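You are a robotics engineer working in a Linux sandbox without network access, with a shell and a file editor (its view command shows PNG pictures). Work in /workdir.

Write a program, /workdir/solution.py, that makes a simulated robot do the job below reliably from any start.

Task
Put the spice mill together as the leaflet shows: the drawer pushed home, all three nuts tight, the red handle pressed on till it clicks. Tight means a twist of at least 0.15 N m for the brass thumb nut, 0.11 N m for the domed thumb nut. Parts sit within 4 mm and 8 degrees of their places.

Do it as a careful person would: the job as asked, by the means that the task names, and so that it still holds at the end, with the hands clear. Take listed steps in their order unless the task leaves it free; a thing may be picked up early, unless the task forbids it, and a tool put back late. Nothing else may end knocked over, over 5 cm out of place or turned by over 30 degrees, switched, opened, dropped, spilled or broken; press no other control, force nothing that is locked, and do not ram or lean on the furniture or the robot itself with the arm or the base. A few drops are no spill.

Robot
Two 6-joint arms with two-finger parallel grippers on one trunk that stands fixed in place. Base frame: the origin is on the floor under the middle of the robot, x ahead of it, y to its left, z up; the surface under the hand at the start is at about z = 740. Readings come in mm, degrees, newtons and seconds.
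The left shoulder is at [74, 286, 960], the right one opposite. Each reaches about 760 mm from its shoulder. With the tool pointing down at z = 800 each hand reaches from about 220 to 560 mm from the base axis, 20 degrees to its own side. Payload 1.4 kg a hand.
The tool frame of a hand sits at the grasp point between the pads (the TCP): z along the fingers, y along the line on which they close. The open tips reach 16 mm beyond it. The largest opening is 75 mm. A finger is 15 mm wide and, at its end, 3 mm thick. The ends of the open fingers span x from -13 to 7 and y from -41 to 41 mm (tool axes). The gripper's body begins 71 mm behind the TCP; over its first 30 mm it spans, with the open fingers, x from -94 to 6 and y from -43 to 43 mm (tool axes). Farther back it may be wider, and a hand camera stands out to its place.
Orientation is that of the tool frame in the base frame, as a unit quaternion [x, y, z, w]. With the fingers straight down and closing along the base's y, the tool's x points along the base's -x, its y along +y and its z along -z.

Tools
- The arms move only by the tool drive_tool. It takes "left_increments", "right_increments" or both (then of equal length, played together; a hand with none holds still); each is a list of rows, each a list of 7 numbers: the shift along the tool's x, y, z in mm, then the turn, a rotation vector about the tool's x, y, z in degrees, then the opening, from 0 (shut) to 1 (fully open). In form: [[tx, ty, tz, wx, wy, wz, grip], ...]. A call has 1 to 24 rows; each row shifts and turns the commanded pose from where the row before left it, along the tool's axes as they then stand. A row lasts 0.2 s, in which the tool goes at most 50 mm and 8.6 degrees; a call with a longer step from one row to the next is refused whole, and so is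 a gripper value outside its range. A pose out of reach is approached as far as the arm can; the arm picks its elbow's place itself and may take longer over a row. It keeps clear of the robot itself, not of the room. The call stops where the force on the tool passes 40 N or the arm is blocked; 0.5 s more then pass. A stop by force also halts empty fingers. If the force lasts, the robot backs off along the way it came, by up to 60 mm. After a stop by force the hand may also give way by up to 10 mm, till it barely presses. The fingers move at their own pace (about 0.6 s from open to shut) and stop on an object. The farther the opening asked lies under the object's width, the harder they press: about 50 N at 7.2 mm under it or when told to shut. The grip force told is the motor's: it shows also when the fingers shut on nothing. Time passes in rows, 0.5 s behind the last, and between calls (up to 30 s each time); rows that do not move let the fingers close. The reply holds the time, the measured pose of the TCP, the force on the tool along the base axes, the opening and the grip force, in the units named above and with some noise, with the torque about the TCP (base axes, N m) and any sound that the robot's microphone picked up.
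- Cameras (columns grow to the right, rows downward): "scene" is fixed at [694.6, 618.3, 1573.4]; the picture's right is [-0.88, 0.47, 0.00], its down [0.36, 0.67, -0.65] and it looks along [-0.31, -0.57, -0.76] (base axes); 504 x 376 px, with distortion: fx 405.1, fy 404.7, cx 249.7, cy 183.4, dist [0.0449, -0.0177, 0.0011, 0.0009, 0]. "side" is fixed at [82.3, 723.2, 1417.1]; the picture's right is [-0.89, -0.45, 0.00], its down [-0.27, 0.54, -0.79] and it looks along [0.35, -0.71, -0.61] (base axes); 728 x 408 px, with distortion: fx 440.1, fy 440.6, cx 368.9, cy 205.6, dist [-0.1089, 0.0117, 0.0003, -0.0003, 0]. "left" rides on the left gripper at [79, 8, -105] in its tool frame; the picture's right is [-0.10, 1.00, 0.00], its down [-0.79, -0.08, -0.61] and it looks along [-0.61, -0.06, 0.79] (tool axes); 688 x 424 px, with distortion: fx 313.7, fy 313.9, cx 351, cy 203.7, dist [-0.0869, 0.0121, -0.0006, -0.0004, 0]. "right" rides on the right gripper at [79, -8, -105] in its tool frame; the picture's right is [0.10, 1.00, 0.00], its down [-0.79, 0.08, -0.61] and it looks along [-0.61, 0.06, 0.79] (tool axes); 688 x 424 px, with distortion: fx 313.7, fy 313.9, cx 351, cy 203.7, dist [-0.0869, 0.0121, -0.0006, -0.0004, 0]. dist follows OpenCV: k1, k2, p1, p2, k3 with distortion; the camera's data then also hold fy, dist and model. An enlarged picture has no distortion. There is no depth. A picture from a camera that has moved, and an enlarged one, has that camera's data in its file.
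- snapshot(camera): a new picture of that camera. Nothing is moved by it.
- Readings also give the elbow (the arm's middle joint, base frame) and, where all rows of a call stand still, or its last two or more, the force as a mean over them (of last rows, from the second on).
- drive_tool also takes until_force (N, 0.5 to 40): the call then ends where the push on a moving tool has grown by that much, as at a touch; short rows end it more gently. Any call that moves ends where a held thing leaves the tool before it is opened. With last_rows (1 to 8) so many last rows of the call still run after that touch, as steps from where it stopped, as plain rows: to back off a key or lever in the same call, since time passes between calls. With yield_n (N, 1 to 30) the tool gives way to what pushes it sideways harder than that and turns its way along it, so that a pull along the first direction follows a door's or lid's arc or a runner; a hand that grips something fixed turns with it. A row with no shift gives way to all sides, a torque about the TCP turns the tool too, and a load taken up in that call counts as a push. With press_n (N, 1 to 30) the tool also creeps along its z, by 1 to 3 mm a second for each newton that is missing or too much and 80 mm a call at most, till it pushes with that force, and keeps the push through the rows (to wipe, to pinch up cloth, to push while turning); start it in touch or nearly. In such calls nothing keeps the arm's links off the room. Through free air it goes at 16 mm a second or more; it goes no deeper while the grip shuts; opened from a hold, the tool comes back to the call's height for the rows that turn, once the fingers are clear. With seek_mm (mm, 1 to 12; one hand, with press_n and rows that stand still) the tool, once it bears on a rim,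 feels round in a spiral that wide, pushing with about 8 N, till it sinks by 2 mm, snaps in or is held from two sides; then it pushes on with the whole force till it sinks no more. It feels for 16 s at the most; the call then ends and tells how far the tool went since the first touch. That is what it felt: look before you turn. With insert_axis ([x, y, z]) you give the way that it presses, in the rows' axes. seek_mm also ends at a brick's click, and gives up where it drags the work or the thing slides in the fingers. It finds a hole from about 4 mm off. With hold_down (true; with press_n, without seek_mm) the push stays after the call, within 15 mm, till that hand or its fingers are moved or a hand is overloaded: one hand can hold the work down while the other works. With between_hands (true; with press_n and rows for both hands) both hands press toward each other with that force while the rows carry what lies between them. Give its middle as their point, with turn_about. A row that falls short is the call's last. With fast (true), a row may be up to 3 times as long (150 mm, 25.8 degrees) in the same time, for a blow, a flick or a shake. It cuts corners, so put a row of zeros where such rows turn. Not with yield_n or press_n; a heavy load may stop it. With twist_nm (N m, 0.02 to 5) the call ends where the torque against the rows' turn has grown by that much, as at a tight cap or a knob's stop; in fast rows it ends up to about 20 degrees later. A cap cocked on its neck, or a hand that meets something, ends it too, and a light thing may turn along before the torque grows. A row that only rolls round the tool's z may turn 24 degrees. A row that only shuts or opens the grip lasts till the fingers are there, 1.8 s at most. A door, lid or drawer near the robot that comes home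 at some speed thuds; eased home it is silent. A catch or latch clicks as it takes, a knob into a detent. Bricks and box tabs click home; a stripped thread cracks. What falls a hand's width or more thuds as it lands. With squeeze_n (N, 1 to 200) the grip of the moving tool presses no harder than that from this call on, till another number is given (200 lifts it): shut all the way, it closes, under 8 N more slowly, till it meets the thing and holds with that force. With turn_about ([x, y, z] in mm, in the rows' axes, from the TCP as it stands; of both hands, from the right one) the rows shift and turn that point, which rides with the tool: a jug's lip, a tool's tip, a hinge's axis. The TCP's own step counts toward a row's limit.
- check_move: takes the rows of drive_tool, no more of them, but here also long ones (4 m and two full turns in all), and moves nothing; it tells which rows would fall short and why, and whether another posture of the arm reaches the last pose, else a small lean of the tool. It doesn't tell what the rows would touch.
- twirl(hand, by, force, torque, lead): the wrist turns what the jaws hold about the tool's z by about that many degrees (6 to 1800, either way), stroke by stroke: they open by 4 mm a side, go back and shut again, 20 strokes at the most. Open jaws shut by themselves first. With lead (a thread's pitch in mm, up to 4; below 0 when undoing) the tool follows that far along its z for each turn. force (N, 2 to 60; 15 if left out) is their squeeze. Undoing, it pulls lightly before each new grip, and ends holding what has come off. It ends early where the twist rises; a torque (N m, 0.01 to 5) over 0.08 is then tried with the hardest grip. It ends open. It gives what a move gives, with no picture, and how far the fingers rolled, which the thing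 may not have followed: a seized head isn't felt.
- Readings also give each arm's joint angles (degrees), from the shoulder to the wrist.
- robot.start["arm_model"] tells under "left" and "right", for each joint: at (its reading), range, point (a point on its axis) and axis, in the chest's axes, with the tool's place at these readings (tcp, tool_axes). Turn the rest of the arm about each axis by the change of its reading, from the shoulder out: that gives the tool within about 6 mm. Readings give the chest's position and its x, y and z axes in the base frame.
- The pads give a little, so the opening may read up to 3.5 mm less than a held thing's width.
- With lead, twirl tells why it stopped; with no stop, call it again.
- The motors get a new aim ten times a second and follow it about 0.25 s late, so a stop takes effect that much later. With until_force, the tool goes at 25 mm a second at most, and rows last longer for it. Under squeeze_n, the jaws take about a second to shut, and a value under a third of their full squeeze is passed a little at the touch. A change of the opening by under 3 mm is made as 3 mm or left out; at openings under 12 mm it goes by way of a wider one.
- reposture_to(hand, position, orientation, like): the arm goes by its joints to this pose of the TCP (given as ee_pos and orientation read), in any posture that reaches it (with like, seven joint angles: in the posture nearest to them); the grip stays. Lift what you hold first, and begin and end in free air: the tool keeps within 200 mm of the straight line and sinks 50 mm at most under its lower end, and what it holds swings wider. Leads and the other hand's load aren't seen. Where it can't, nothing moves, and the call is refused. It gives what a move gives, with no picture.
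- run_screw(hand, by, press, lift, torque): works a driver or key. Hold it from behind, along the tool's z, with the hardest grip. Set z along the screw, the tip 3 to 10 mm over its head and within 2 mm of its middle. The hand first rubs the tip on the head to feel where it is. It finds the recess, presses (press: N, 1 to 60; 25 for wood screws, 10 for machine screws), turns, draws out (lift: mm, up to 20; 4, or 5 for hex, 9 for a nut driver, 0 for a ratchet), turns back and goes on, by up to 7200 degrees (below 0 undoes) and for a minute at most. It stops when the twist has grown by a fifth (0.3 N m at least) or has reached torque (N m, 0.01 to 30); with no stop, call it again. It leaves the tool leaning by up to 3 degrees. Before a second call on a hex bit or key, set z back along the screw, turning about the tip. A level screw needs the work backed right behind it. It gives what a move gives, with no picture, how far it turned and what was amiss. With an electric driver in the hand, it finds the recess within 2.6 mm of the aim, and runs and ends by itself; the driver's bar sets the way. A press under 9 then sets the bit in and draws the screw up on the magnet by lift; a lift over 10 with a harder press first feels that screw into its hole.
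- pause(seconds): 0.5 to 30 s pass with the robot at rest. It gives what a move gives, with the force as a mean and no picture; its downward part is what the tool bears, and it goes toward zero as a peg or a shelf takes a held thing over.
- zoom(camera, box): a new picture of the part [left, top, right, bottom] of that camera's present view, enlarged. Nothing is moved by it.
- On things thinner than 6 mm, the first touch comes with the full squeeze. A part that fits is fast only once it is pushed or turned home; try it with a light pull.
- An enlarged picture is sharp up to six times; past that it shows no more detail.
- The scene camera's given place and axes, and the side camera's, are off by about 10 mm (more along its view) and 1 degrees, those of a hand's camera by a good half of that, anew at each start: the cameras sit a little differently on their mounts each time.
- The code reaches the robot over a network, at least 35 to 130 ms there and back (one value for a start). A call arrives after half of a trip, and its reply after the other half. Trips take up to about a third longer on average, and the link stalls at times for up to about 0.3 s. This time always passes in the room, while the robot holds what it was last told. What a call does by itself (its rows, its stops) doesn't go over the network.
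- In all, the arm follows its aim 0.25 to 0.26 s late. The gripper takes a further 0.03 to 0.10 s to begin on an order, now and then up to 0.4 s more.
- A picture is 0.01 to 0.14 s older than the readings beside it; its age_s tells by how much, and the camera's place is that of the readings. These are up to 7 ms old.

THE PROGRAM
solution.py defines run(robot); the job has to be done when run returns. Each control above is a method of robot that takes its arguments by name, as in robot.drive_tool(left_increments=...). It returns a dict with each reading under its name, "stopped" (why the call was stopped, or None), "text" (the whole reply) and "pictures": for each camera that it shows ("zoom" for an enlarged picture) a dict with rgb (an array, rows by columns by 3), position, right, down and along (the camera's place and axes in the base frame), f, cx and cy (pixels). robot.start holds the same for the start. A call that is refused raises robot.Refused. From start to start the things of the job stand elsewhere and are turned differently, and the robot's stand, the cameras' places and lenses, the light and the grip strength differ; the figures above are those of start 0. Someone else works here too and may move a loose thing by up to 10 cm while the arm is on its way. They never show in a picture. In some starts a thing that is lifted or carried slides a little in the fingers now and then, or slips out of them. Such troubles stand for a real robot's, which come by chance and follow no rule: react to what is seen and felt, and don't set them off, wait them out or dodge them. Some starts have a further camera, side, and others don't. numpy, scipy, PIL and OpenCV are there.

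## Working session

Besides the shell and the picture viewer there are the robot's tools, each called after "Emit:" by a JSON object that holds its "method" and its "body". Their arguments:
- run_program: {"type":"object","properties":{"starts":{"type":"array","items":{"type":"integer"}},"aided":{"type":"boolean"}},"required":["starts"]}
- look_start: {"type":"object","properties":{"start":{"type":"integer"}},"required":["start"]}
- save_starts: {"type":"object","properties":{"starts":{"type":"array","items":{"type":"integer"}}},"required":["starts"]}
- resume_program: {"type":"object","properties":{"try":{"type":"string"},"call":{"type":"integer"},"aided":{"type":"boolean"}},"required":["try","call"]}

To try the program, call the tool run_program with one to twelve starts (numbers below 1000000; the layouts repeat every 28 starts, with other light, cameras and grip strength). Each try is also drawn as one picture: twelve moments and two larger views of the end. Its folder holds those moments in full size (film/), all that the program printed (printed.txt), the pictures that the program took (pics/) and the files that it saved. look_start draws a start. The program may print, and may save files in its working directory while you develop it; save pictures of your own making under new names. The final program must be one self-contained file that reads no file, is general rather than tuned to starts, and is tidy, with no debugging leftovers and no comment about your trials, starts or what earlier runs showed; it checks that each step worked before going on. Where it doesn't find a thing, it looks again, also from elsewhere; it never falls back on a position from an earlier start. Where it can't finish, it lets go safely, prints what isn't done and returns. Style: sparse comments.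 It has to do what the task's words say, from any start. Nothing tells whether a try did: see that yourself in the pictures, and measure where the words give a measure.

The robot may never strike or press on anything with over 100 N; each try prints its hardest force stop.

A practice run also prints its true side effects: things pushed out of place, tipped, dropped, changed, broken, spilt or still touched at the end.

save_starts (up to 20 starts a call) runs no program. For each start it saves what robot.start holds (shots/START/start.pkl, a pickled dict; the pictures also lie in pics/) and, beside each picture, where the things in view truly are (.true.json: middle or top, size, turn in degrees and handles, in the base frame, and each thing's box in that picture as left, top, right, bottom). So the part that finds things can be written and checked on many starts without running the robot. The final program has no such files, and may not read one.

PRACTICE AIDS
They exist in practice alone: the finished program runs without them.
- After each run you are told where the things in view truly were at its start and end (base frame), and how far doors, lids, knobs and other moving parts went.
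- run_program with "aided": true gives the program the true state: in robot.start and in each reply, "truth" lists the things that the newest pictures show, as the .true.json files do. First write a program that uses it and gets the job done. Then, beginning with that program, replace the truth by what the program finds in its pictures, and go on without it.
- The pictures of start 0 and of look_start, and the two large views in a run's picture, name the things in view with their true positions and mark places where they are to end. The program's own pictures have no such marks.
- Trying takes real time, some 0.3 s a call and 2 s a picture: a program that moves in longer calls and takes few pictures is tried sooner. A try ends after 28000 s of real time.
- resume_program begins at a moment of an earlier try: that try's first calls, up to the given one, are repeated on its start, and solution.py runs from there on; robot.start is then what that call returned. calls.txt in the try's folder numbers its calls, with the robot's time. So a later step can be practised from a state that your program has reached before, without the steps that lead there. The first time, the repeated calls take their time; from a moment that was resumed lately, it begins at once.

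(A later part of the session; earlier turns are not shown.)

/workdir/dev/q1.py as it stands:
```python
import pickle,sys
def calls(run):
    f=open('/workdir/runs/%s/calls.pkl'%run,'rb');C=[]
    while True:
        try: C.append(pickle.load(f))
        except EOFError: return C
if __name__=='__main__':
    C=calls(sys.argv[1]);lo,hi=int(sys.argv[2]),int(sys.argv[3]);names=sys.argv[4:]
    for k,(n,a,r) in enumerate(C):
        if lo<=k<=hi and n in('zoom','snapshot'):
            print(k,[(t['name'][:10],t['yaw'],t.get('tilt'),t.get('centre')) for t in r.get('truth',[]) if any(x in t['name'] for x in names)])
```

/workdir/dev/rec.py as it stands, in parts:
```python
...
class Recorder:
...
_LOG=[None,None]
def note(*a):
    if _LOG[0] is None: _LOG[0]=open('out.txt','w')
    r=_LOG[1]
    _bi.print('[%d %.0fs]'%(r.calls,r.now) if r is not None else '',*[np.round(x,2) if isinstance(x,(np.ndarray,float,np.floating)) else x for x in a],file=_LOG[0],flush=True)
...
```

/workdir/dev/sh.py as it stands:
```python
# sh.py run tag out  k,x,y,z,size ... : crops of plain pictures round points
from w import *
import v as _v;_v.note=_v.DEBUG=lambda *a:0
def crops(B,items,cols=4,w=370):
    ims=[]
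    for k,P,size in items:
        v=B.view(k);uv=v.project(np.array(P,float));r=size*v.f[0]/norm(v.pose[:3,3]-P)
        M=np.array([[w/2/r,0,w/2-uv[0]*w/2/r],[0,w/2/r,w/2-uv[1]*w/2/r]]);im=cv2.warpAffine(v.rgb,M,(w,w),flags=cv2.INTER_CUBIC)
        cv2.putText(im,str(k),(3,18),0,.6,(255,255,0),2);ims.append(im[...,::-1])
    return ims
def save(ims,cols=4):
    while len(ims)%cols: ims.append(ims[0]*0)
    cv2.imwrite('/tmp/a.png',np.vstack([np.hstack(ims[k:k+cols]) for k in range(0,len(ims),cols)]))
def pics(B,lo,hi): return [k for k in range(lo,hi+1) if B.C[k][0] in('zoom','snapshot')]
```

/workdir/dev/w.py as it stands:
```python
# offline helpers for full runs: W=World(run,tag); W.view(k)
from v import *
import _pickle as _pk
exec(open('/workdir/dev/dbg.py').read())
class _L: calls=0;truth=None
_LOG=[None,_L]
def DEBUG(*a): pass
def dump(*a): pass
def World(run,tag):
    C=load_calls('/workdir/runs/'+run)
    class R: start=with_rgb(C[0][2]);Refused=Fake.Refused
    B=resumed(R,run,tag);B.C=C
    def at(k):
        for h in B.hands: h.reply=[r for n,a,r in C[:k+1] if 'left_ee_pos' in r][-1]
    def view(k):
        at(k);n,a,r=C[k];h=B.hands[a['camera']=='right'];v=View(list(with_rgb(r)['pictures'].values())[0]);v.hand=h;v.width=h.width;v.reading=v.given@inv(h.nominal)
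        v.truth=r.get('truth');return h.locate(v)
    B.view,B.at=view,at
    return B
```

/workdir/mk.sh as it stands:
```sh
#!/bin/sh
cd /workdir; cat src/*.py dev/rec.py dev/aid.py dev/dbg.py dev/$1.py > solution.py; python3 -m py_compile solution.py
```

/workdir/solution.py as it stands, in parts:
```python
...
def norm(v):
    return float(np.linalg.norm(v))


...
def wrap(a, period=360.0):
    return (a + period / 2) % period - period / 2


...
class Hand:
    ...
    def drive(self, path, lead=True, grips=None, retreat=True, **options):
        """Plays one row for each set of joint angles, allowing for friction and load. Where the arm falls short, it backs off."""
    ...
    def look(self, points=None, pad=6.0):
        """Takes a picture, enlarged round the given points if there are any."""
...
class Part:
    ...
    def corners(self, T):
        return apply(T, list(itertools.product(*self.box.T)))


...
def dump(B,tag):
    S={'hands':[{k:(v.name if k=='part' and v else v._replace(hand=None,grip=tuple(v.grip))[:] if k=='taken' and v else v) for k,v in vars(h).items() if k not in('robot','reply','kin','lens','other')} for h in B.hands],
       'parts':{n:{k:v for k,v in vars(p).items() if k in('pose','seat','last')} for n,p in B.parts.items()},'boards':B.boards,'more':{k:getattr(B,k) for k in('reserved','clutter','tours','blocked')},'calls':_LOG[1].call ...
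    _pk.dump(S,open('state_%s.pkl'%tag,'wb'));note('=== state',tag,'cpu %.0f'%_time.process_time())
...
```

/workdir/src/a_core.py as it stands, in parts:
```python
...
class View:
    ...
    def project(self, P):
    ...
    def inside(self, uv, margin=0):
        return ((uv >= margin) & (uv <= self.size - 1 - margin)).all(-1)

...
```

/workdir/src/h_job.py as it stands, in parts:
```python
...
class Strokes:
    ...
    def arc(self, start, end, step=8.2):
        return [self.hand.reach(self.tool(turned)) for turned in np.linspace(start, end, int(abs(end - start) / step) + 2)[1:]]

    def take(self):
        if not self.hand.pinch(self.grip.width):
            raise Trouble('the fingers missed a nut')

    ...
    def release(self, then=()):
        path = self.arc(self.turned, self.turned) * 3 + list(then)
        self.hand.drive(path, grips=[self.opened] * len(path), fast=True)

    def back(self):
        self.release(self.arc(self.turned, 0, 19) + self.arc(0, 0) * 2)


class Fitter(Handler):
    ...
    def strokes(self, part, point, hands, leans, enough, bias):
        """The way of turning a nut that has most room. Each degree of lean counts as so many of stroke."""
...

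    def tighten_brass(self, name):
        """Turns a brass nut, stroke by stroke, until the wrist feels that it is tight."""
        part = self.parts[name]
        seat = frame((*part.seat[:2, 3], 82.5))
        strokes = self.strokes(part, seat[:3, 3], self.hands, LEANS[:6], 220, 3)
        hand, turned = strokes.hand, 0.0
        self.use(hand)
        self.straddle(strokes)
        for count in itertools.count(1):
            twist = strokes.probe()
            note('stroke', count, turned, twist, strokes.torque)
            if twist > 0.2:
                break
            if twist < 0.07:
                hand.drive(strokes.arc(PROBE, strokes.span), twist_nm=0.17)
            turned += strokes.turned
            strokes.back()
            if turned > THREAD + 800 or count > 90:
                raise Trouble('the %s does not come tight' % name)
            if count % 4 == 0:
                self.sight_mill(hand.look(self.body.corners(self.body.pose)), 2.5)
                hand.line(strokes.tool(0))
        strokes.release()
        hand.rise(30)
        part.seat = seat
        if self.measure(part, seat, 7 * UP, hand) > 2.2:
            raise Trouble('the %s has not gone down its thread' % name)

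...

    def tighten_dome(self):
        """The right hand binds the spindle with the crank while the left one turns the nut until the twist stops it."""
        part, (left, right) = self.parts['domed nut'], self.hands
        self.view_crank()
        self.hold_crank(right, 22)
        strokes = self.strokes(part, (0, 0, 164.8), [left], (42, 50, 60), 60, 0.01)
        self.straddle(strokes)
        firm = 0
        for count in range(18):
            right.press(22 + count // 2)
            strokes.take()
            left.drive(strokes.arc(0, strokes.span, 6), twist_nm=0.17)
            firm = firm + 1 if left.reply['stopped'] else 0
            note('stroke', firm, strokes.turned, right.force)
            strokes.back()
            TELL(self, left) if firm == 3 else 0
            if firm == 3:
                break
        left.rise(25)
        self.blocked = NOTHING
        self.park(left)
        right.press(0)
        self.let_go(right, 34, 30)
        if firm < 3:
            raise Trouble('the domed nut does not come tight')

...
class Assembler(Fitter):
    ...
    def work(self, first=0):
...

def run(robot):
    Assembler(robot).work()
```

```bash
cd /workdir/dev; python3 - <<'E'
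import re,textwrap
s=open('../src/h_job.py').read()
def get(name):
    a=s.index('    def %s('%name);b=s.index('\n    def ',a+5);return s[a:b]
b=get('tighten_brass').replace("""        strokes.release()
""","""        strokes.back()
        RAMP(self,strokes,part,'wooden',(0.12,0.16,0.2,0.25,0.3)+((0.38,0.46) if name[0]=='s' else ()))
""")
d=get('tighten_dome').replace("""        firm = 0
""","""        firm = 0
        RAMP(self,strokes,part,'burr s',(0.08,0.11,0.14,0.17,0.21,0.26))
""")
open('r6.py','w').write('''
def RAMP(B,strokes,part,ref,limits):
    hand=strokes.hand
    def rel():
        hand.look(part.corners(part.pose),90);T=_LOG[1].truth or []
        n=min((t for t in T if t['name'][:7]==('domed t' if ref[0]=='b' else 'brass t')),key=lambda t:norm(t['centre']-part.middle),default=None);r=[t for t in T if t['name'][:6]==ref]
        return (wrap(n['yaw']-r[0]['yaw']),r[0]['yaw']) if n and r else None
    note('RAMP',part.name,0,rel())
    for limit in limits:
        log=[]
        for k in range(3):
            strokes.take();hand.drive(strokes.arc(0,15,3),twist_nm=limit);st=bool(hand.reply['stopped'])
            log.append((int(st),round(strokes.turned)));strokes.back()
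            if st: break
        note('RAMP',part.name,limit,rel(),log,hand.heard[-12:] if 'crack' in hand.heard else '')
class Trial(Assembler):
'''+b+'\n'+d+'''

def run(robot):
    _pk.dump(dict(robot.start),open('start.pkl','wb'))
    robot=_LOG[1]=Recorder(robot)
    try: Trial(robot).work()
    except Exception: note(_tb.format_exc());print('CRASH')
''')
E
cd ..; ./mk.sh r6; tail -75 solution.py | head -50; cat dev/rec.py
```

```text
    def rel():
        hand.look(part.corners(part.pose),90);T=_LOG[1].truth or []
        n=min((t for t in T if t['name'][:7]==('domed t' if ref[0]=='b' else 'brass t')),key=lambda t:norm(t['centre']-part.middle),default=None);r=[t for t in T if t['name'][:6]==ref]
        return (wrap(n['yaw']-r[0]['yaw']),r[0]['yaw']) if n and r else None
    note('RAMP',part.name,0,rel())
    for limit in limits:
        log=[]
        for k in range(3):
            strokes.take();hand.drive(strokes.arc(0,15,3),twist_nm=limit);st=bool(hand.reply['stopped'])
            log.append((int(st),round(strokes.turned)));strokes.back()
            if st: break
        note('RAMP',part.name,limit,rel(),log,hand.heard[-12:] if 'crack' in hand.heard else '')
class Trial(Assembler):
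    def tighten_brass(self, name):
        """Turns a brass nut, stroke by stroke, until the wrist feels that it is tight."""
        part = self.parts[name]
        seat = frame((*part.seat[:2, 3], 82.5))
        strokes = self.strokes(part, seat[:3, 3], self.hands, LEANS[:6], 220, 3)
        hand, turned = strokes.hand, 0.0
        self.use(hand)
        self.straddle(strokes)
        for count in itertools.count(1):
            twist = strokes.probe()
            note('stroke', count, turned, twist, strokes.torque)
            if twist > 0.2:
                break
            if twist < 0.07:
                hand.drive(strokes.arc(PROBE, strokes.span), twist_nm=0.17)
            turned += strokes.turned
            strokes.back()
            if turned > THREAD + 800 or count > 90:
                raise Trouble('the %s does not come tight' % name)
            if count % 4 == 0:
                self.sight_mill(hand.look(self.body.corners(self.body.pose)), 2.5)
                hand.line(strokes.tool(0))
        strokes.back()
        RAMP(self,strokes,part,'wooden',(0.12,0.16,0.2,0.25,0.3)+((0.38,0.46) if name[0]=='s' else ()))
        hand.rise(30)
        part.seat = seat
        if self.measure(part, seat, 7 * UP, hand) > 2.2:
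            raise Trouble('the %s has not gone down its thread' % name)

    def tighten_dome(self):
        """The right hand binds the spindle with the crank while the left one turns the nut until the twist stops it."""
        part, (left, right) = self.parts['domed nut'], self.hands
        self.view_crank()
        self.hold_crank(right, 22)
        strokes = self.strokes(part, (0, 0, 164.8), [left], (42, 50, 60), 60, 0.01)
        self.straddle(strokes)
        firm = 0
# development only: records the robot's replies for offline replay
import pickle as _pk, time as _time, builtins as _bi
class Recorder:
    def __init__(s, robot):
        s._r=robot; s.Refused=robot.Refused; s.start=robot.start; s.calls=0; s.truth=robot.start.get('truth'); s.now=0
        s._f=open('calls.pkl','wb'); s._put('start',{},robot.start)
    def _put(s,name,k,r):
        r=dict(r)
        r['pictures']={c:{a:b for a,b in p.items() if a!='rgb'} for c,p in r.get('pictures',{}).items()}
        _pk.dump((name,k,r),s._f); s._f.flush()
    def __getattr__(s,name):
        def f(**k):
            try: r=getattr(s._r,name)(**k)
            except s.Refused as e:
                s._put(name,k,{'refused':str(e)}); raise
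            s.calls+=1; s._put(name,k,r); s.truth=r.get('truth',s.truth); s.now=r.get('time',s.now)
            odd=[l for l in r.get('text','').split('\n') if l and not l.startswith(('time:','left_','right_','chest','left joints','right joints'))]
            if odd and name not in('zoom','snapshot'): note('>>',name,' | '.join(odd)[:400])
            return r
        return f
_LOG=[None,None]
def note(*a):
    if _LOG[0] is None: _LOG[0]=open('out.txt','w')
    r=_LOG[1]
    _bi.print('[%d %.0fs]'%(r.calls,r.now) if r is not None else '',*[np.round(x,2) if isinstance(x,(np.ndarray,float,np.floating)) else x for x in a],file=_LOG[0],flush=True)
np.set_printoptions(suppress=True,linewidth=170,precision=2)
def truth(robot,name):
    return [t for t in robot.start['truth'] if name in t['name']]
```

Emit:
{"method": "run_program", "body": {"starts": [117,118,120,122,123,124,125,126,127,128,131,133], "aided": true}}

```text
start 117: the program ran to its end; ended at 1759 s after 937 calls; force stops 0; side effects: none; picture: runs/040_start117/film.png
truly, at the start (base frame, mm): wooden mill body middle [508.0, -93.0, 790.0], turned -94.0 degrees; mill drawer middle [326.0, -369.0, 771.0], turned 15.0 degrees; ring burr middle [260.0, -17.0, 754.0], turned -46.0 degrees; burr spindle middle [542.0, 92.0, 814.0], turned -91.0 degrees; iron hopper middle [591.0, 211.0, 775.0], turned 169.0 degrees; washer middle [333.0, 180.0, 759.0], turned -91.0 degrees; washer middle [334.0, 240.0, 759.0], turned -91.0 degrees; white spacer middle [382.0, -152.0, 746.0], turned -126.0 degrees; brass setting wheel middle [352.0, -201.0, 744.0], turned 98.0 degrees; iron crank middle [464.0, -357.0, 771.0], turned -90.0 degrees; brass thumb nut middle [278.0, 185.0, 750.0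], turned -41.0 degrees; brass thumb nut middle [490.0, 334.0, 760.0], turned 26.0 degrees; domed thumb nut middle [504.0, -496.0, 762.0], turned 133.0 degrees; red crank handle middle [456.0, -273.0, 763.0], turned -50.0 degrees; green parts board middle [439.0, -405.0, 749.0], turned -90.0 degrees; cream parts board middle [444.0, 198.0, 760.0], turned -91.0 degrees
truly, at the end (base frame, mm): wooden mill body middle [359.0, -61.0, 790.0], turned -89.0 degrees; mill drawer middle [332.0, -62.0, 773.0], turned -89.0 degrees; ring burr middle [358.0, -61.0, 814.0], turned -108.0 degrees; burr spindle middle [359.0, -62.0, 854.0], turned 4.0 degrees; iron hopper middle [359.0, -62.0, 841.0], turned 136.0 degrees; washer middle [303.0, -9.0, 821.0], turned -148.0 degrees; washer middle [413.0, -114.0, 821.0], turned -132.0 degrees; white spacer middle [359.0, -62.0, 872.0], turned -150.0 degrees; brass setting wheel middle [359.0, -63.0, 883.0], turned 134.0 degrees; iron crank middle [361.0, -106.0, 896.0], turned -88.0 degrees; brass thumb nut middle [414.0, -113.0, 833.0], turned -103.0 degrees; brass thumb nut middle [303.0, -8.0, 833.0], turned -40.0 degrees; domed thumb nut middle [359.0, -64.0, 915.0], turned -44.0 degrees; red crank handle middle [363.0, -152.0, 902.0], turned 133.0 degrees; green parts board middle [439.0, -405.0, 749.0], turned -90.0 degrees; cream parts board middle [444.0, 198.0, 760.0], turned -91.0 degrees
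The mill is put together.

start 118: the program ran to its end; ended at 1523 s after 808 calls; force stops 0; side effects: none; picture: runs/040_start118/film.png
truly, at the start (base frame, mm): wooden mill body middle [452.0, -216.0, 790.0], turned -62.0 degrees; mill drawer middle [370.0, -646.0, 771.0], turned 8.0 degrees; ring burr middle [265.0, 78.0, 754.0], turned -158.0 degrees; burr spindle middle [539.0, -20.0, 814.0], turned -90.0 degrees; iron hopper middle [555.0, 115.0, 775.0], turned -61.0 degrees; washer middle [329.0, 65.0, 759.0], turned -90.0 degrees; washer middle [329.0, 125.0, 759.0], turned -90.0 degrees; white spacer middle [543.0, -536.0, 756.0], turned 54.0 degrees; brass setting wheel middle [272.0, -594.0, 744.0], turned 156.0 degrees; iron crank middle [464.0, -457.0, 771.0], turned -90.0 degrees; brass thumb nut middle [437.0, 47.0, 760.0], turned 25.0 degrees; brass thumb nut middle [277.0, 159.0, 750.0], turned 13.0 degrees; domed thumb nut middle [305.0, -266.0, 751.0], turned 32.0 degrees; red crank handle middle [366.0, -428.0, 763.0], turned -86.0 degrees; cream parts board middle [439.0, 85.0, 760.0], turned -90.0 degrees; green parts board middle [439.0, -505.0, 749.0], turned -90.0 degrees
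truly, at the end (base frame, mm): wooden mill body middle [326.0, -161.0, 790.0], turned -90.0 degrees; mill drawer middle [299.0, -161.0, 773.0], turned -89.0 degrees; ring burr middle [325.0, -161.0, 814.0], turned 171.0 degrees; burr spindle middle [325.0, -162.0, 854.0], turned 59.0 degrees; iron hopper middle [326.0, -162.0, 841.0], turned -45.0 degrees; washer middle [271.0, -107.0, 821.0], turned -105.0 degrees; washer middle [380.0, -215.0, 821.0], turned -120.0 degrees; white spacer middle [326.0, -162.0, 872.0], turned 106.0 degrees; brass setting wheel middle [326.0, -163.0, 883.0], turned 171.0 degrees; iron crank middle [326.0, -205.0, 896.0], turned -89.0 degrees; brass thumb nut middle [271.0, -107.0, 833.0], turned -31.0 degrees; brass thumb nut middle [380.0, -215.0, 833.0], turned -140.0 degrees; domed thumb nut middle [325.0, -163.0, 915.0], turned -88.0 degrees; red crank handle middle [326.0, -252.0, 903.0], turned -58.0 degrees; green parts board middle [439.0, -505.0, 749.0], turned -90.0 degrees
The mill is put together.

start 120: the program ran to its end; ended at 1711 s after 914 calls; force stops 0; side effects: none; picture: runs/040_start120/film.png
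truly, at the start (base frame, mm): wooden mill body middle [423.0, -34.0, 790.0], turned -89.0 degrees; mill drawer middle [251.0, -484.0, 771.0], turned 89.0 degrees; ring burr middle [388.0, 98.0, 764.0], turned -104.0 degrees; burr spindle middle [496.0, 137.0, 814.0], turned -89.0 degrees; iron hopper middle [408.0, 364.0, 775.0], turned 168.0 degrees; washer middle [285.0, 219.0, 759.0], turned -89.0 degrees; washer middle [284.0, 279.0, 759.0], turned -89.0 degrees; white spacer middle [294.0, -165.0, 746.0], turned 98.0 degrees; brass setting wheel middle [213.0, -167.0, 744.0], turned 144.0 degrees; iron crank middle [414.0, -307.0, 771.0], turned -90.0 degrees; brass thumb nut middle [258.0, -77.0, 750.0], turned 84.0 degrees; brass thumb nut middle [534.0, 206.0, 760.0], turned 146.0 degrees; domed thumb nut middle [475.0, -247.0, 761.0], turned -28.0 degrees; red crank handle middle [428.0, -188.0, 753.0], turned 171.0 degrees; cream parts board middle [395.0, 241.0, 760.0], turned -89.0 degrees; green parts board middle [389.0, -355.0, 749.0], turned -90.0 degrees
truly, at the end (base frame, mm): wooden mill body middle [365.0, -63.0, 790.0], turned -94.0 degrees; mill drawer middle [338.0, -62.0, 773.0], turned -94.0 degrees; ring burr middle [364.0, -63.0, 814.0], turned -123.0 degrees; burr spindle middle [365.0, -64.0, 854.0], turned 26.0 degrees; iron hopper middle [365.0, -63.0, 841.0], turned 131.0 degrees; washer middle [313.0, -5.0, 821.0], turned -79.0 degrees; washer middle [415.0, -121.0, 821.0], turned -64.0 degrees; white spacer middle [365.0, -64.0, 872.0], turned 58.0 degrees; brass setting wheel middle [365.0, -64.0, 883.0], turned -63.0 degrees; iron crank middle [361.0, -107.0, 896.0], turned -95.0 degrees; brass thumb nut middle [314.0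, -5.0, 833.0], turned 83.0 degrees; brass thumb nut middle [414.0, -120.0, 833.0], turned 89.0 degrees; domed thumb nut middle [366.0, -65.0, 915.0], turned 153.0 degrees; red crank handle middle [357.0, -153.0, 903.0], turned 147.0 degrees; green parts board middle [389.0, -355.0, 749.0], turned -90.0 degrees; cream parts board middle [395.0, 241.0, 760.0], turned -89.0 degrees
Trouble: the left hand was stopped in row 6 (left hand): the held thing left the tool; the commanded pose is now the measured one
Trouble: the right hand was stopped in row 6 (right hand): the held thing left the tool; the commanded pose is now the measured one
The mill is put together.

start 122: the program ran to its end; ended at 1874 s after 966 calls; force stops 0; side effects: none; picture: runs/040_start122/film.png
truly, at the start (base frame, mm): wooden mill body middle [538.0, -240.0, 790.0], turned -83.0 degrees; mill drawer middle [397.0, -622.0, 771.0], turned -21.0 degrees; ring burr middle [434.0, 215.0, 764.0], turned -2.0 degrees; burr spindle middle [589.0, -20.0, 814.0], turned -90.0 degrees; iron hopper middle [534.0, 120.0, 775.0], turned 0.0 degrees; washer middle [379.0, 65.0, 759.0], turned -90.0 degrees; washer middle [379.0, 125.0, 759.0], turned -90.0 degrees; white spacer middle [648.0, -443.0, 746.0], turned -76.0 degrees; brass setting wheel middle [434.0, -422.0, 754.0], turned -90.0 degrees; iron crank middle [492.0, -453.0, 771.0], turned -87.0 degrees; brass thumb nut middle [310.0, -172.0, 750.0], turned -19.0 degrees; brass thumb nut middle [421.0, -148.0, 750.0], turned -133.0 degrees; domed thumb nut middle [371.0, -368.0, 761.0], turned -87.0 degrees; red crank handle middle [556.0, -625.0, 763.0], turned -8.0 degrees; green parts board middle [470.0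, -502.0, 749.0], turned -87.0 degrees; cream parts board middle [489.0, 85.0, 760.0], turned -90.0 degrees
truly, at the end (base frame, mm): wooden mill body middle [366.0, -151.0, 790.0], turned -92.0 degrees; mill drawer middle [338.0, -150.0, 773.0], turned -92.0 degrees; ring burr middle [365.0, -151.0, 814.0], turned -66.0 degrees; burr spindle middle [365.0, -152.0, 854.0], turned 58.0 degrees; iron hopper middle [366.0, -151.0, 841.0], turned -47.0 degrees; washer middle [417.0, -207.0, 821.0], turned -92.0 degrees; washer middle [313.0, -95.0, 821.0], turned -167.0 degrees; white spacer middle [366.0, -152.0, 872.0], turned -66.0 degrees; brass setting wheel middle [366.0, -153.0, 883.0], turned -58.0 degrees; iron crank middle [365.0, -195.0, 896.0], turned -91.0 degrees; brass thumb nut middle [313.0, -95.0, 833.0], turned -63.0 degrees; brass thumb nut middle [417.0, -207.0, 833.0], turned -177.0 degrees; domed thumb nut middle [366.0, -153.0, 915.0], turned 109.0 degrees; red crank handle middle [365.0, -241.0, 903.0], turned -150.0 degrees; green parts board middle [470.0, -502.0, 749.0], turned -87.0 degrees
Trouble: the right hand was stopped in row 15 (right hand): the held thing left the tool; the commanded pose is now the measured one
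Trouble: the right hand was stopped in row 5 (right hand): the held thing left the tool; the commanded pose is now the measured one
Trouble: the right hand was stopped in row 8 (right hand): the held thing left the tool; the commanded pose is now the measured one
The mill is put together.

start 123: the program ran to its end; ended at 1563 s after 836 calls; force stops 0; side effects: none; picture: runs/040_start123/film.png
truly, at the start (base frame, mm): wooden mill body middle [524.0, -196.0, 790.0], turned -96.0 degrees; mill drawer middle [450.0, -618.0, 771.0], turned 101.0 degrees; ring burr middle [394.0, -264.0, 754.0], turned -28.0 degrees; burr spindle middle [589.0, -15.0, 814.0], turned -91.0 degrees; iron hopper middle [523.0, 144.0, 775.0], turned 5.0 degrees; washer middle [380.0, 73.0, 759.0], turned -91.0 degrees; washer middle [381.0, 133.0, 759.0], turned -91.0 degrees; white spacer middle [550.0, -640.0, 756.0], turned -91.0 degrees; brass setting wheel middle [581.0, -431.0, 754.0], turned -33.0 degrees; iron crank middle [514.0, -457.0, 771.0], turned -90.0 degrees; brass thumb nut middle [486.0, -325.0, 750.0], turned 29.0 degrees; brass thumb nut middle [511.0, -87.0, 750.0], turned 7.0 degrees; domed thumb nut middle [303.0, -229.0, 751.0], turned 83.0 degrees; red crank handle middle [582.0, -546.0, 763.0], turned 117.0 degrees; green parts board middle [489.0, -505.0, 749.0], turned -90.0 degrees; cream parts board middle [491.0, 92.0, 760.0], turned -91.0 degrees
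truly, at the end (base frame, mm): wooden mill body middle [376.0, -148.0, 790.0], turned -91.0 degrees; mill drawer middle [348.0, -148.0, 773.0], turned -91.0 degrees; ring burr middle [375.0, -149.0, 814.0], turned -14.0 degrees; burr spindle middle [375.0, -149.0, 854.0], turned 121.0 degrees; iron hopper middle [375.0, -149.0, 841.0], turned -46.0 degrees; washer middle [427.0, -203.0, 821.0], turned -91.0 degrees; washer middle [322.0, -93.0, 821.0], turned -166.0 degrees; white spacer middle [375.0, -149.0, 872.0], turned -5.0 degrees; brass setting wheel middle [376.0, -150.0, 883.0], turned 2.0 degrees; iron crank middle [375.0, -193.0, 896.0], turned -90.0 degrees; brass thumb nut middle [428.0, -203.0, 833.0], turned 12.0 degrees; brass thumb nut middle [322.0, -93.0, 833.0], turned -79.0 degrees; domed thumb nut middle [376.0, -150.0, 915.0], turned -89.0 degrees; red crank handle middle [375.0, -239.0, 903.0], turned 167.0 degrees; green parts board middle [489.0, -505.0, 749.0], turned -90.0 degrees
The mill is put together.

start 124: the program ran to its end; ended at 1608 s after 873 calls; force stops 0; side effects: none; picture: runs/040_start124/film.png
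truly, at the start (base frame, mm): wooden mill body middle [487.0, -19.0, 790.0], turned -83.0 degrees; mill drawer middle [322.0, -434.0, 771.0], turned 27.0 degrees; ring burr middle [430.0, 211.0, 764.0], turned -100.0 degrees; burr spindle middle [539.0, 180.0, 814.0], turned -90.0 degrees; iron hopper middle [576.0, 317.0, 775.0], turned -84.0 degrees; washer middle [329.0, 265.0, 759.0], turned -90.0 degrees; washer middle [329.0, 325.0, 759.0], turned -90.0 degrees; white spacer middle [316.0, 42.0, 746.0], turned 130.0 degrees; brass setting wheel middle [558.0, -261.0, 754.0], turned -71.0 degrees; iron crank middle [446.0, -253.0, 771.0], turned -91.0 degrees; brass thumb nut middle [335.0, -6.0, 750.0], turned -88.0 degrees; brass thumb nut middle [272.0, 243.0, 750.0], turned -114.0 degrees; domed thumb nut middle [349.0, -271.0, 761.0], turned -13.0 degrees; red crank handle middle [464.0, -556.0, 753.0], turned -82.0 degrees; green parts board middle [420.0, -300.0, 749.0], turned -91.0 degrees; cream parts board middle [439.0, 285.0, 760.0], turned -90.0 degrees
truly, at the end (base frame, mm): wooden mill body middle [357.0, -58.0, 790.0], turned -92.0 degrees; mill drawer middle [330.0, -57.0, 773.0], turned -92.0 degrees; ring burr middle [356.0, -58.0, 814.0], turned -132.0 degrees; burr spindle middle [357.0, -59.0, 854.0], turned -2.0 degrees; iron hopper middle [357.0, -59.0, 841.0], turned -47.0 degrees; washer middle [304.0, -3.0, 821.0], turned -61.0 degrees; washer middle [408.0, -114.0, 821.0], turned 178.0 degrees; white spacer middle [357.0, -59.0, 872.0], turned 96.0 degrees; brass setting wheel middle [357.0, -60.0, 883.0], turned -41.0 degrees; iron crank middle [356.0, -102.0, 896.0], turned -92.0 degrees; brass thumb nut middle [408.0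, -114.0, 833.0], turned -169.0 degrees; brass thumb nut middle [304.0, -2.0, 833.0], turned -96.0 degrees; domed thumb nut middle [357.0, -60.0, 915.0], turned 135.0 degrees; red crank handle middle [355.0, -148.0, 903.0], turned -150.0 degrees; green parts board middle [420.0, -300.0, 749.0], turned -91.0 degrees; cream parts board middle [439.0, 285.0, 760.0], turned -90.0 degrees
The mill is put together.

start 125: the program ran to its end; ended at 1541 s after 829 calls; force stops 0; side effects: none; picture: runs/040_start125/film.png
truly, at the start (base frame, mm): wooden mill body middle [552.0, -146.0, 790.0], turned -101.0 degrees; mill drawer middle [413.0, -411.0, 771.0], turned -22.0 degrees; ring burr middle [557.0, 261.0, 764.0], turned -125.0 degrees; burr spindle middle [589.0, 30.0, 814.0], turned -90.0 degrees; iron hopper middle [534.0, 170.0, 775.0], turned 0.0 degrees; washer middle [379.0, 115.0, 759.0], turned -90.0 degrees; washer middle [379.0, 175.0, 759.0], turned -90.0 degrees; white spacer middle [636.0, -383.0, 756.0], turned 152.0 degrees; brass setting wheel middle [346.0, -96.0, 744.0], turned 17.0 degrees; iron crank middle [511.0, -408.0, 771.0], turned -91.0 degrees; brass thumb nut middle [572.0, 78.0, 760.0], turned 10.0 degrees; brass thumb nut middle [408.0, -45.0, 750.0], turned 163.0 degrees; domed thumb nut middle [405.0, -241.0, 751.0], turned -33.0 degrees; red crank handle middle [587.0, -266.0, 753.0], turned 106.0 degrees; green parts board middle [486.0, -455.0, 749.0], turned -91.0 degrees; cream parts board middle [489.0, 135.0, 760.0], turned -90.0 degrees
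truly, at the end (base frame, mm): wooden mill body middle [379.0, -94.0, 790.0], turned -95.0 degrees; mill drawer middle [352.0, -92.0, 773.0], turned -95.0 degrees; ring burr middle [378.0, -95.0, 814.0], turned -146.0 degrees; burr spindle middle [378.0, -94.0, 854.0], turned -34.0 degrees; iron hopper middle [378.0, -94.0, 841.0], turned -50.0 degrees; washer middle [427.0, -153.0, 821.0], turned -81.0 degrees; washer middle [328.0, -36.0, 821.0], turned -155.0 degrees; white spacer middle [378.0, -94.0, 872.0], turned -170.0 degrees; brass setting wheel middle [378.0, -95.0, 883.0], turned 17.0 degrees; iron crank middle [374.0, -138.0, 896.0], turned -94.0 degrees; brass thumb nut middle [329.0, -36.0, 833.0], turned -34.0 degrees; brass thumb nut middle [427.0, -153.0, 833.0], turned 102.0 degrees; domed thumb nut middle [377.0, -95.0, 915.0], turned -32.0 degrees; red crank handle middle [371.0, -184.0, 904.0], turned 146.0 degrees; green parts board middle [486.0, -454.0, 749.0], turned -91.0 degrees
Trouble: the wheel is not where it was
The mill is put together.

start 126: the program ran to its end; ended at 1753 s after 913 calls; force stops 0; side effects: none; picture: runs/040_start126/film.png
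truly, at the start (base frame, mm): wooden mill body middle [506.0, -183.0, 790.0], turned -84.0 degrees; mill drawer middle [581.0, -541.0, 771.0], turned 85.0 degrees; ring burr middle [480.0, 23.0, 764.0], turned 17.0 degrees; burr spindle middle [541.0, 37.0, 814.0], turned -89.0 degrees; iron hopper middle [450.0, 232.0, 775.0], turned 35.0 degrees; washer middle [330.0, 120.0, 759.0], turned -89.0 degrees; washer middle [330.0, 180.0, 759.0], turned -89.0 degrees; white spacer middle [361.0, -113.0, 746.0], turned -130.0 degrees; brass setting wheel middle [311.0, -60.0, 744.0], turned 83.0 degrees; iron crank middle [452.0, -412.0, 771.0], turned -90.0 degrees; brass thumb nut middle [468.0, -46.0, 750.0], turned -127.0 degrees; brass thumb nut middle [419.0, 76.0, 760.0], turned 42.0 degrees; domed thumb nut middle [287.0, -425.0, 761.0], turned 15.0 degrees; red crank handle middle [275.0, -266.0, 753.0], turned 26.0 degrees; green parts board middle [427.0, -459.0, 749.0], turned -90.0 degrees; cream parts board middle [440.0, 141.0, 760.0], turned -89.0 degrees
truly, at the end (base frame, mm): wooden mill body middle [325.0, -102.0, 790.0], turned -94.0 degrees; mill drawer middle [297.0, -100.0, 773.0], turned -94.0 degrees; ring burr middle [323.0, -102.0, 814.0], turned -92.0 degrees; burr spindle middle [323.0, -103.0, 854.0], turned 55.0 degrees; iron hopper middle [323.0, -102.0, 841.0], turned -50.0 degrees; washer middle [274.0, -44.0, 821.0], turned -50.0 degrees; washer middle [373.0, -160.0, 821.0], turned -140.0 degrees; white spacer middle [323.0, -103.0, 872.0], turned -148.0 degrees; brass setting wheel middle [323.0, -103.0, 883.0], turned 63.0 degrees; iron crank middle [320.0, -146.0, 896.0], turned -95.0 degrees; brass thumb nut middle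 [374.0, -160.0, 833.0], turned -170.0 degrees; brass thumb nut middle [274.0, -45.0, 833.0], turned -16.0 degrees; domed thumb nut middle [323.0, -104.0, 915.0], turned -80.0 degrees; red crank handle middle [316.0, -192.0, 903.0], turned -82.0 degrees; green parts board middle [427.0, -459.0, 749.0], turned -90.0 degrees; cream parts board middle [440.0, 141.0, 760.0], turned -89.0 degrees
Trouble: the spindle does not go down
The mill is put together.

start 127: the program ran to its end; ended at 1674 s after 863 calls; force stops 0; side effects: none; picture: runs/040_start127/film.png
truly, at the start (base frame, mm): wooden mill body middle [483.0, -138.0, 790.0], turned -104.0 degrees; mill drawer middle [328.0, -486.0, 771.0], turned 5.0 degrees; ring burr middle [599.0, 108.0, 761.0], turned -109.0 degrees; burr spindle middle [539.0, 30.0, 814.0], turned -90.0 degrees; iron hopper middle [465.0, 170.0, 775.0], turned 108.0 degrees; washer middle [329.0, 115.0, 759.0], turned -90.0 degrees; washer middle [329.0, 175.0, 759.0], turned -90.0 degrees; white spacer middle [262.0, -382.0, 746.0], turned -68.0 degrees; brass setting wheel middle [558.0, -580.0, 754.0], turned -160.0 degrees; iron crank middle [464.0, -407.0, 771.0], turned -90.0 degrees; brass thumb nut middle [265.0, -52.0, 750.0], turned -78.0 degrees; brass thumb nut middle [292.0, -191.0, 750.0], turned 11.0 degrees; domed thumb nut middle [251.0, -137.0, 751.0], turned 36.0 degrees; red crank handle middle [522.0, -367.0, 763.0], turned -179.0 degrees; cream parts board middle [439.0, 135.0, 760.0], turned -90.0 degrees; green parts board middle [439.0, -455.0, 749.0], turned -90.0 degrees
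truly, at the end (base frame, mm): wooden mill body middle [333.0, -97.0, 790.0], turned -94.0 degrees; mill drawer middle [305.0, -96.0, 773.0], turned -94.0 degrees; ring burr middle [331.0, -98.0, 814.0], turned 171.0 degrees; burr spindle middle [331.0, -98.0, 854.0], turned -4.0 degrees; iron hopper middle [332.0, -98.0, 841.0], turned 131.0 degrees; washer middle [281.0, -41.0, 821.0], turned -124.0 degrees; washer middle [382.0, -155.0, 821.0], turned -138.0 degrees; white spacer middle [332.0, -98.0, 872.0], turned 71.0 degrees; brass setting wheel middle [332.0, -99.0, 883.0], turned -79.0 degrees; iron crank middle [329.0, -142.0, 896.0], turned -93.0 degrees; brass thumb nut middle [281.0, -40.0, 833.0], turned -120.0 degrees; brass thumb nut middle [382.0, -155.0, 833.0], turned -53.0 degrees; domed thumb nut middle [331.0, -100.0, 915.0], turned 156.0 degrees; red crank handle middle [327.0, -188.0, 902.0], turned -86.0 degrees; green parts board middle [439.0, -455.0, 749.0], turned -90.0 degrees; cream parts board middle [439.0, 135.0, 760.0], turned -90.0 degrees
The mill is put together.

start 128: the program ran to its end; ended at 1816 s after 973 calls; force stops 0; side effects: none; picture: runs/040_start128/film.png
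truly, at the start (base frame, mm): wooden mill body middle [491.0, -111.0, 790.0], turned -63.0 degrees; mill drawer middle [384.0, -513.0, 771.0], turned -126.0 degrees; ring burr middle [270.0, 147.0, 759.0], turned 26.0 degrees; burr spindle middle [539.0, 80.0, 814.0], turned -90.0 degrees; iron hopper middle [554.0, 281.0, 775.0], turned -28.0 degrees; washer middle [329.0, 165.0, 759.0], turned -90.0 degrees; washer middle [329.0, 225.0, 759.0], turned -90.0 degrees; white spacer middle [356.0, -27.0, 746.0], turned -11.0 degrees; brass setting wheel middle [350.0, -136.0, 744.0], turned -29.0 degrees; iron crank middle [464.0, -357.0, 771.0], turned -90.0 degrees; brass thumb nut middle [294.0, 271.0, 760.0], turned 1.0 degrees; brass thumb nut middle [421.0, 223.0, 760.0], turned -20.0 degrees; domed thumb nut middle [556.0, -318.0, 761.0], turned 69.0 degrees; red crank handle middle [582.0, -502.0, 763.0], turned 150.0 degrees; cream parts board middle [439.0, 185.0, 760.0], turned -90.0 degrees; green parts board middle [439.0, -405.0, 749.0], turned -90.0 degrees
truly, at the end (base frame, mm): wooden mill body middle [350.0, -66.0, 790.0], turned -90.0 degrees; mill drawer middle [323.0, -65.0, 773.0], turned -90.0 degrees; ring burr middle [349.0, -66.0, 814.0], turned -5.0 degrees; burr spindle middle [350.0, -67.0, 854.0], turned 30.0 degrees; iron hopper middle [350.0, -67.0, 841.0], turned -45.0 degrees; washer middle [295.0, -13.0, 821.0], turned -149.0 degrees; washer middle [403.0, -119.0, 821.0], turned -75.0 degrees; white spacer middle [350.0, -67.0, 872.0], turned -121.0 degrees; brass setting wheel middle [350.0, -68.0, 883.0], turned -114.0 degrees; iron crank middle [350.0, -110.0, 896.0], turned -90.0 degrees; brass thumb nut middle [403.0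, -120.0, 833.0], turned 5.0 degrees; brass thumb nut middle [295.0, -12.0, 833.0], turned -80.0 degrees; domed thumb nut middle [350.0, -68.0, 915.0], turned -101.0 degrees; red crank handle middle [350.0, -157.0, 903.0], turned -79.0 degrees; green parts board middle [439.0, -405.0, 749.0], turned -90.0 degrees; cream parts board middle [439.0, 185.0, 760.0], turned -90.0 degrees
Trouble: the spacer is not where it was
Trouble: the spacer is not where it was
Trouble: the mill is not where it was
Trouble: the handle does not go down
The mill is put together.

start 131: the program ran to its end; ended at 1641 s after 873 calls; force stops 0; side effects: none; picture: runs/040_start131/film.png
truly, at the start (base frame, mm): wooden mill body middle [484.0, -124.0, 790.0], turned -62.0 degrees; mill drawer middle [329.0, -479.0, 771.0], turned -149.0 degrees; ring burr middle [341.0, 13.0, 758.0], turned -172.0 degrees; burr spindle middle [539.0, 80.0, 814.0], turned -90.0 degrees; iron hopper middle [506.0, 284.0, 775.0], turned 108.0 degrees; washer middle [329.0, 165.0, 759.0], turned -90.0 degrees; washer middle [329.0, 225.0, 759.0], turned -90.0 degrees; white spacer middle [622.0, -456.0, 746.0], turned -107.0 degrees; brass setting wheel middle [331.0, -115.0, 744.0], turned -96.0 degrees; iron crank middle [464.0, -357.0, 771.0], turned -90.0 degrees; brass thumb nut middle [278.0, 153.0, 751.0], turned 103.0 degrees; brass thumb nut middle [544.0, 16.0, 750.0], turned -178.0 degrees; domed thumb nut middle [265.0, -234.0, 751.0], turned 72.0 degrees; red crank handle middle [552.0, -376.0, 763.0], turned -15.0 degrees; green parts board middle [439.0, -405.0, 749.0], turned -90.0 degrees; cream parts board middle [439.0, 185.0, 760.0], turned -90.0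 degrees
truly, at the end (base frame, mm): wooden mill body middle [361.0, -73.0, 790.0], turned -86.0 degrees; mill drawer middle [334.0, -75.0, 773.0], turned -86.0 degrees; ring burr middle [360.0, -73.0, 814.0], turned 132.0 degrees; burr spindle middle [360.0, -74.0, 854.0], turned 32.0 degrees; iron hopper middle [361.0, -74.0, 841.0], turned 139.0 degrees; washer middle [303.0, -23.0, 821.0], turned -71.0 degrees; washer middle [417.0, -124.0, 821.0], turned -71.0 degrees; white spacer middle [361.0, -74.0, 872.0], turned -62.0 degrees; brass setting wheel middle [361.0, -74.0, 883.0], turned -107.0 degrees; iron crank middle [363.0, -117.0, 896.0], turned -87.0 degrees; brass thumb nut middle [417.0, -124.0, 833.0], turned 22.0 degrees; brass thumb nut middle [302.0, -23.0, 833.0], turned 164.0 degrees; domed thumb nut middle [361.0, -75.0, 915.0], turned 168.0 degrees; red crank handle middle [366.0, -163.0, 903.0], turned -103.0 degrees; green parts board middle [439.0, -405.0, 749.0], turned -90.0 degrees; cream parts board middle [439.0, 185.0, 760.0], turned -90.0 degrees
Trouble: the second brass nut is not where it was
The mill is put together.

start 133: the program ran to its end; ended at 1744 s after 976 calls; force stops 0; side effects: none; picture: runs/040_start133/film.png
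truly, at the start (base frame, mm): wooden mill body middle [443.0, -235.0, 790.0], turned -94.0 degrees; mill drawer middle [312.0, -584.0, 771.0], turned 107.0 degrees; ring burr middle [215.0, 135.0, 754.0], turned -151.0 degrees; burr spindle middle [489.0, -20.0, 814.0], turned -90.0 degrees; iron hopper middle [409.0, 136.0, 775.0], turned -168.0 degrees; washer middle [279.0, 65.0, 759.0], turned -90.0 degrees; washer middle [279.0, 125.0, 759.0], turned -90.0 degrees; white spacer middle [360.0, -450.0, 756.0], turned -125.0 degrees; brass setting wheel middle [318.0, -258.0, 744.0], turned -51.0 degrees; iron crank middle [414.0, -457.0, 771.0], turned -90.0 degrees; brass thumb nut middle [300.0, -326.0, 750.0], turned -29.0 degrees; brass thumb nut middle [299.0, 3.0, 760.0], turned -178.0 degrees; domed thumb nut middle [206.0, -218.0, 751.0], turned -78.0 degrees; red crank handle middle [332.0, -387.0, 763.0], turned -25.0 degrees; cream parts board middle [389.0, 85.0, 760.0], turned -90.0 degrees; green parts board middle [389.0, -505.0, 749.0], turned -90.0 degrees
truly, at the end (base frame, mm): wooden mill body middle [278.0, -149.0, 790.0], turned -91.0 degrees; mill drawer middle [251.0, -149.0, 773.0], turned -90.0 degrees; ring burr middle [277.0, -149.0, 814.0], turned -137.0 degrees; burr spindle middle [278.0, -149.0, 854.0], turned 58.0 degrees; iron hopper middle [278.0, -149.0, 841.0], turned 135.0 degrees; washer middle [224.0, -94.0, 821.0], turned -121.0 degrees; washer middle [331.0, -203.0, 821.0], turned -136.0 degrees; white spacer middle [278.0, -149.0, 872.0], turned -67.0 degrees; brass setting wheel middle [278.0, -150.0, 883.0], turned -148.0 degrees; iron crank middle [278.0, -193.0, 896.0], turned -91.0 degrees; brass thumb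 nut middle [331.0, -204.0, 833.0], turned 16.0 degrees; brass thumb nut middle [224.0, -94.0, 833.0], turned 131.0 degrees; domed thumb nut middle [279.0, -151.0, 915.0], turned 34.0 degrees; red crank handle middle [298.0, -245.0, 753.0], turned -8.0 degrees; green parts board middle [389.0, -505.0, 749.0], turned -90.0 degrees; cream parts board middle [389.0, 85.0, 760.0], turned -90.0 degrees
Trouble: the right hand was stopped in row 10 (right hand): the held thing left the tool; the commanded pose is now the measured one
Trouble: no grip can move the handle
Trouble: no grip can move the handle
Trouble: no grip can move the handle
Trouble: no grip can move the handle
Trouble: no grip can move the handle
Trouble: no grip can move the handle
Not done: press the handle on; turn the crank to its place; check the drawer and clear the hands
```

```bash
cd /workdir/dev; cat > t_.py <<'E'
import glob,re,numpy as np
from q1 import calls
w=lambda a:(a+180)%360-180
rows={'first':[],'second':[],'domed':[]}
for d in sorted(glob.glob('/workdir/runs/040_start*')):
    run=d.split('/')[-1];C=calls(run);L=open(d+'/out.txt').read().split('\n')
    st={int(m[2]):int(m[1]) for l in L if (m:=re.match(r'\[(\d+) \d+s\] ===== step (\d+)',l))}
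    def truths(lo,hi): return [r['truth'] for n,a,r in C[lo:hi+1] if n in('zoom','snapshot') and r.get('truth')]
    for s,name in ((9,'first'),(11,'second'),(16,'domed')):
        if s<16:
            T0=truths(st[s],st[s+1])[0];n0=max((t for t in T0 if t['name'].startswith('brass thumb')),key=lambda t:t['centre'][2]);r0=n0['yaw']-next(t['yaw'] for t in T0 if t['name'].startswith('wooden'))
        else:
            T={t['name'][:6]:t for t in truths(st[15],st[16])[-1]};r0=T['domed ']['yaw']-T['burr s']['yaw']
        out=[];ref0=None
        for l in L:
            if m:=re.match(r'.*RAMP %s.*?nut (\S+) \((\S+), (\S+)\) ?(.*)'%name,l):
                ref0=float(m[3]) if ref0 is None else ref0
                lg=re.findall(r'\((\d), (-?\d+)\)',m[4]);out.append('%3.0f%s%s%s'%(w(r0-float(m[2])),'' if not lg else ('' if lg[-1][0]=='1' else '!')+'+'*(len(lg)-1),'' if abs(w(float(m[3])-ref0))<3 else '(%d)'%w(float(m[3])-ref0),'CRACK' if 'crack' in l else ''));ref0=float(m[3])
        rows[name].append(run[-3:]+' '+' '.join('%-12s'%o for o in out))
for n,h in zip(rows,('0 .12 .16 .2 .25 .3','0 .12 .16 .2 .25 .3 .38 .46','0 .08 .11 .14 .17 .21 .26')): print(n,h);print('\n'.join(rows[n]))
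E
python3 t_.py; grep -l crack ../runs/040*/out.txt
```

```text
first 0 .12 .16 .2 .25 .3
117  16           15           15           16           19+          21!++      
118  24           25           26           26           26           26         
120  34           34           34           34           34           34         
122  25           27           27           29           30           32         
123  20           19           18           17           20           24!++      
124  24           23           22           22           22           25         
125  24           24           24           24           24           25         
126  16           15           15           16           19           23!++      
127  25           25           25           25           25           27         
128  23           23           25           26           27           29         
131  21           21           21           20           20           22         
133  18           18           18           18           18           21         
second 0 .12 .16 .2 .25 .3 .38 .46
117   9           10           11           13           16           25+          27           32+        
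118  21           22           22           23           23           23           25           32         
120   5            7            8           10           15           19!++        20!++        21!++      
122  13           13           14           14           17           19           24!++        25!++      
123  20           21           21           22           23           23           26           30         
124  20           21           22           24           24           25           27           34         
125  19           18           18           17           18           19           26           28!++      
126  21           22           23           25           26           27           28           33(-3)     
127  19           20           21           22           23           24           28           32         
128  18           17           17           17           17           19           23!++        25!++      
131  23           24           25           26           27           30           31           33         
133  20           21           23           24           25           27           29           34         
domed 0 .08 .11 .14 .17 .21 .26
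117 -22          -20          -17(-6)      -13!++(-37)  -14!++(-45)  -14!++(-43)  -13!++(-46) 
118 -21          -20          -18          -14          -12!++(-39)  -12!++(-45)  -12!++(-41) 
120 -22          -20          -18          -13          -14!++(-38)  -13!++(-45)  -14!++(-44) 
122 -21          -19          -16          -14          -13!++(-40)  -13!++(-45)  -13!++(-42) 
123 -21          -20          -17          -16          -14!++(-40)  -14!++(-42)  -13!++(-40) 
124 -21          -18          -11++(-18)   -11!++(-42)  -11!++(-41)  -11!++(-44)  -11!++(-41) 
125 -21          -21(-3)      -17!++(-38)  -16!++(-43)  -16!++(-45)  -16!++(-44)  -16!++(-46) 
126 -19          -18          -15          -11!++(-33)  -10!++(-40)  -10!++(-43)  -11!++(-44) 
127 -21          -20          -15          -13!++(-40)  -13!++(-45)  -12!++(-45)  -13!++(-46) 
128 -21          -19          -16          -13(-7)      -13!++(-45)  -12!++(-40)  -12!++(-43) 
131 -21          -19          -18          -11!++(-30)  -11!++(-42)  -10!++(-44)  -11!++(-44) 
133 -22          -19          -17          -14(-9)      -13!++(-44)  -13!++(-40)  -13!++(-44) 
```

```bash
cd /workdir; for d in runs/040_start*; do echo "${d: -3}: $(awk '/===== step 17/,/===== step 18/' $d/out.txt | grep -E 'RAMP domed nut 0.26|stroke [0-9]|rel ' | sed 's/^\[[^]]*\] //; s/RAMP domed nut 0.26 //; s/ \[(.*//; s/stroke //; s/\[.* \([0-9.]*\) *\]/F\1/' | tr '\n' ';')"; done; awk '/===== step 18/,0' runs/040_start133/out.txt | cut -c1-150 | head -24
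```

```text
117: (-36.0, 5.0);1 3.06 F2.2;2 2.51 F3.1;3 2.42 F3.6;rel -47.0 spindle 1.0;
118: (-135.0, 83.0);1 47.83 F2.9;2 2.38 F3.9;3 2.33 F;rel -148.0 spindle 57.0;
120: (135.0, 46.0);1 42.86 F2.9;2 2.75 F2.7;3 2.22 F3.7;rel 126.0 spindle 26.0;
122: (60.0, 79.0);1 36.95 F2.5;2 7.3 F3.1;3 4.54 F2.6;rel 51.0 spindle 58.0;
123: (154.0, 115.0);1 3.37 F2.3;2 2.99 F3.3;3 3.36 F2.6;rel 151.0 spindle 117.0;
124: (149.0, -8.0);1 7.44 F2.3;2 2.59 F3.2;3 2.8 F3.7;rel 137.0 spindle -3.0;
125: (13.0, -31.0);1 3.86 F1.8;2 1.72 F2.9;3 2.31 F3.3;rel 3.0 spindle -36.0;
126: (-124.0, 44.0);1 2.68 F4.6;2 1.99 F3.7;3 2.06 F4.2;rel -134.0 spindle 55.0;
127: (169.0, -2.0);1 3.97 F3.2;2 2.01 F2.6;3 2.15 F;rel 160.0 spindle -6.0;
128: (-127.0, 43.0);1 7.27 F3.2;2 3.72 F4.3;3 2.5 F2.7;rel -131.0 spindle 29.0;
131: (145.0, 22.0);1 4.87 F3.9;2 2.34 F3.1;3 2.48 F3.4;rel 136.0 spindle 31.0;
133: (-18.0, 70.0);1 4.46 F3.1;2 1.82 F3.3;3 1.96 F3.8;rel -25.0 spindle 59.0;
[842 1511s] ===== step 18 press the handle on
[844 1516s] regain [-0.25 -0.88 -4.99]
[846 1517s] mill [0.71] [-2.97  0.04 -0.08] [0.09 0.22 2.24]
[846 1517s] crank 0.73 -90.97 [  0.22  -0.01 147.49] droop 4.72 3
[846 1517s] route handle right -50 1.93 2.4 True [ 275.45 -233.56  889.6 ] 1.0
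[848 1521s] either way handle 0.63 0.29
[848 1521s] examine handle [0.63] [ 332.98 -382.66  762.58] [-0.55 -1.65 -0.21] 0.0
[853 1530s] pick handle right -50 off [0.55 0.14 0.68] width 24.5
[855 1534s] >> drive_tool heard: thud | stopped in row 10 (right hand): the held thing left the tool; the commanded pose is now the measured one
[855 1534s] TROUBLE Trouble('the right hand was stopped in row 10 (right hand): the held thing left the tool; the commanded pose is now the measured o
[862 1546s] regain [-0.76  0.64  0.15]
[871 1560s] either way handle 0.58 0.45
[871 1560s] either way handle 0.21 0.21
[871 1560s] either way handle 0.24 0.15
[875 1571s] either way handle 0.44 0.19
[875 1571s] either way handle 0.44 0.19
[875 1571s] examine handle [0.44 0.44] [ 297.63 -239.46  752.38] [ 1.1  -0.28 -0.62] 0.0
[875 1571s] rivals handle []
[877 1577s] mill [0.66] [-0.59 -0.6  -0.19] [0.03 0.32 0.24]
[877 1577s] crank 0.69 -90.88 [  0.26  -0.52 147.61] droop 3.44 3
[877 1577s] TROUBLE Trouble('no grip can move the handle') fetch:1725 < lower:2226 < fit_handle:2259 < attempt:2299
[887 1591s] either way handle 0.71 0.58
[887 1591s] either way handle 0.43 0.51
[887 1591s] either way handle 0.65 0.58
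```

```bash
cd /workdir/dev; export OMP_NUM_THREADS=1; cat > t_.py <<'E'
from sh import *
B=World('040_start133',17)
ks=pics(B,900,976);P=(298,-245,753)
ks=[k for k in ks if B.C[k][0]=='snapshot' and B.view(k).inside(B.view(k).project(np.array(P,float)),20)][:4];print(ks)
save(crops(B,[(k,P,130) for k in ks]))
E
python3 t_.py
```

```text
[901, 903, 913, 915]
```

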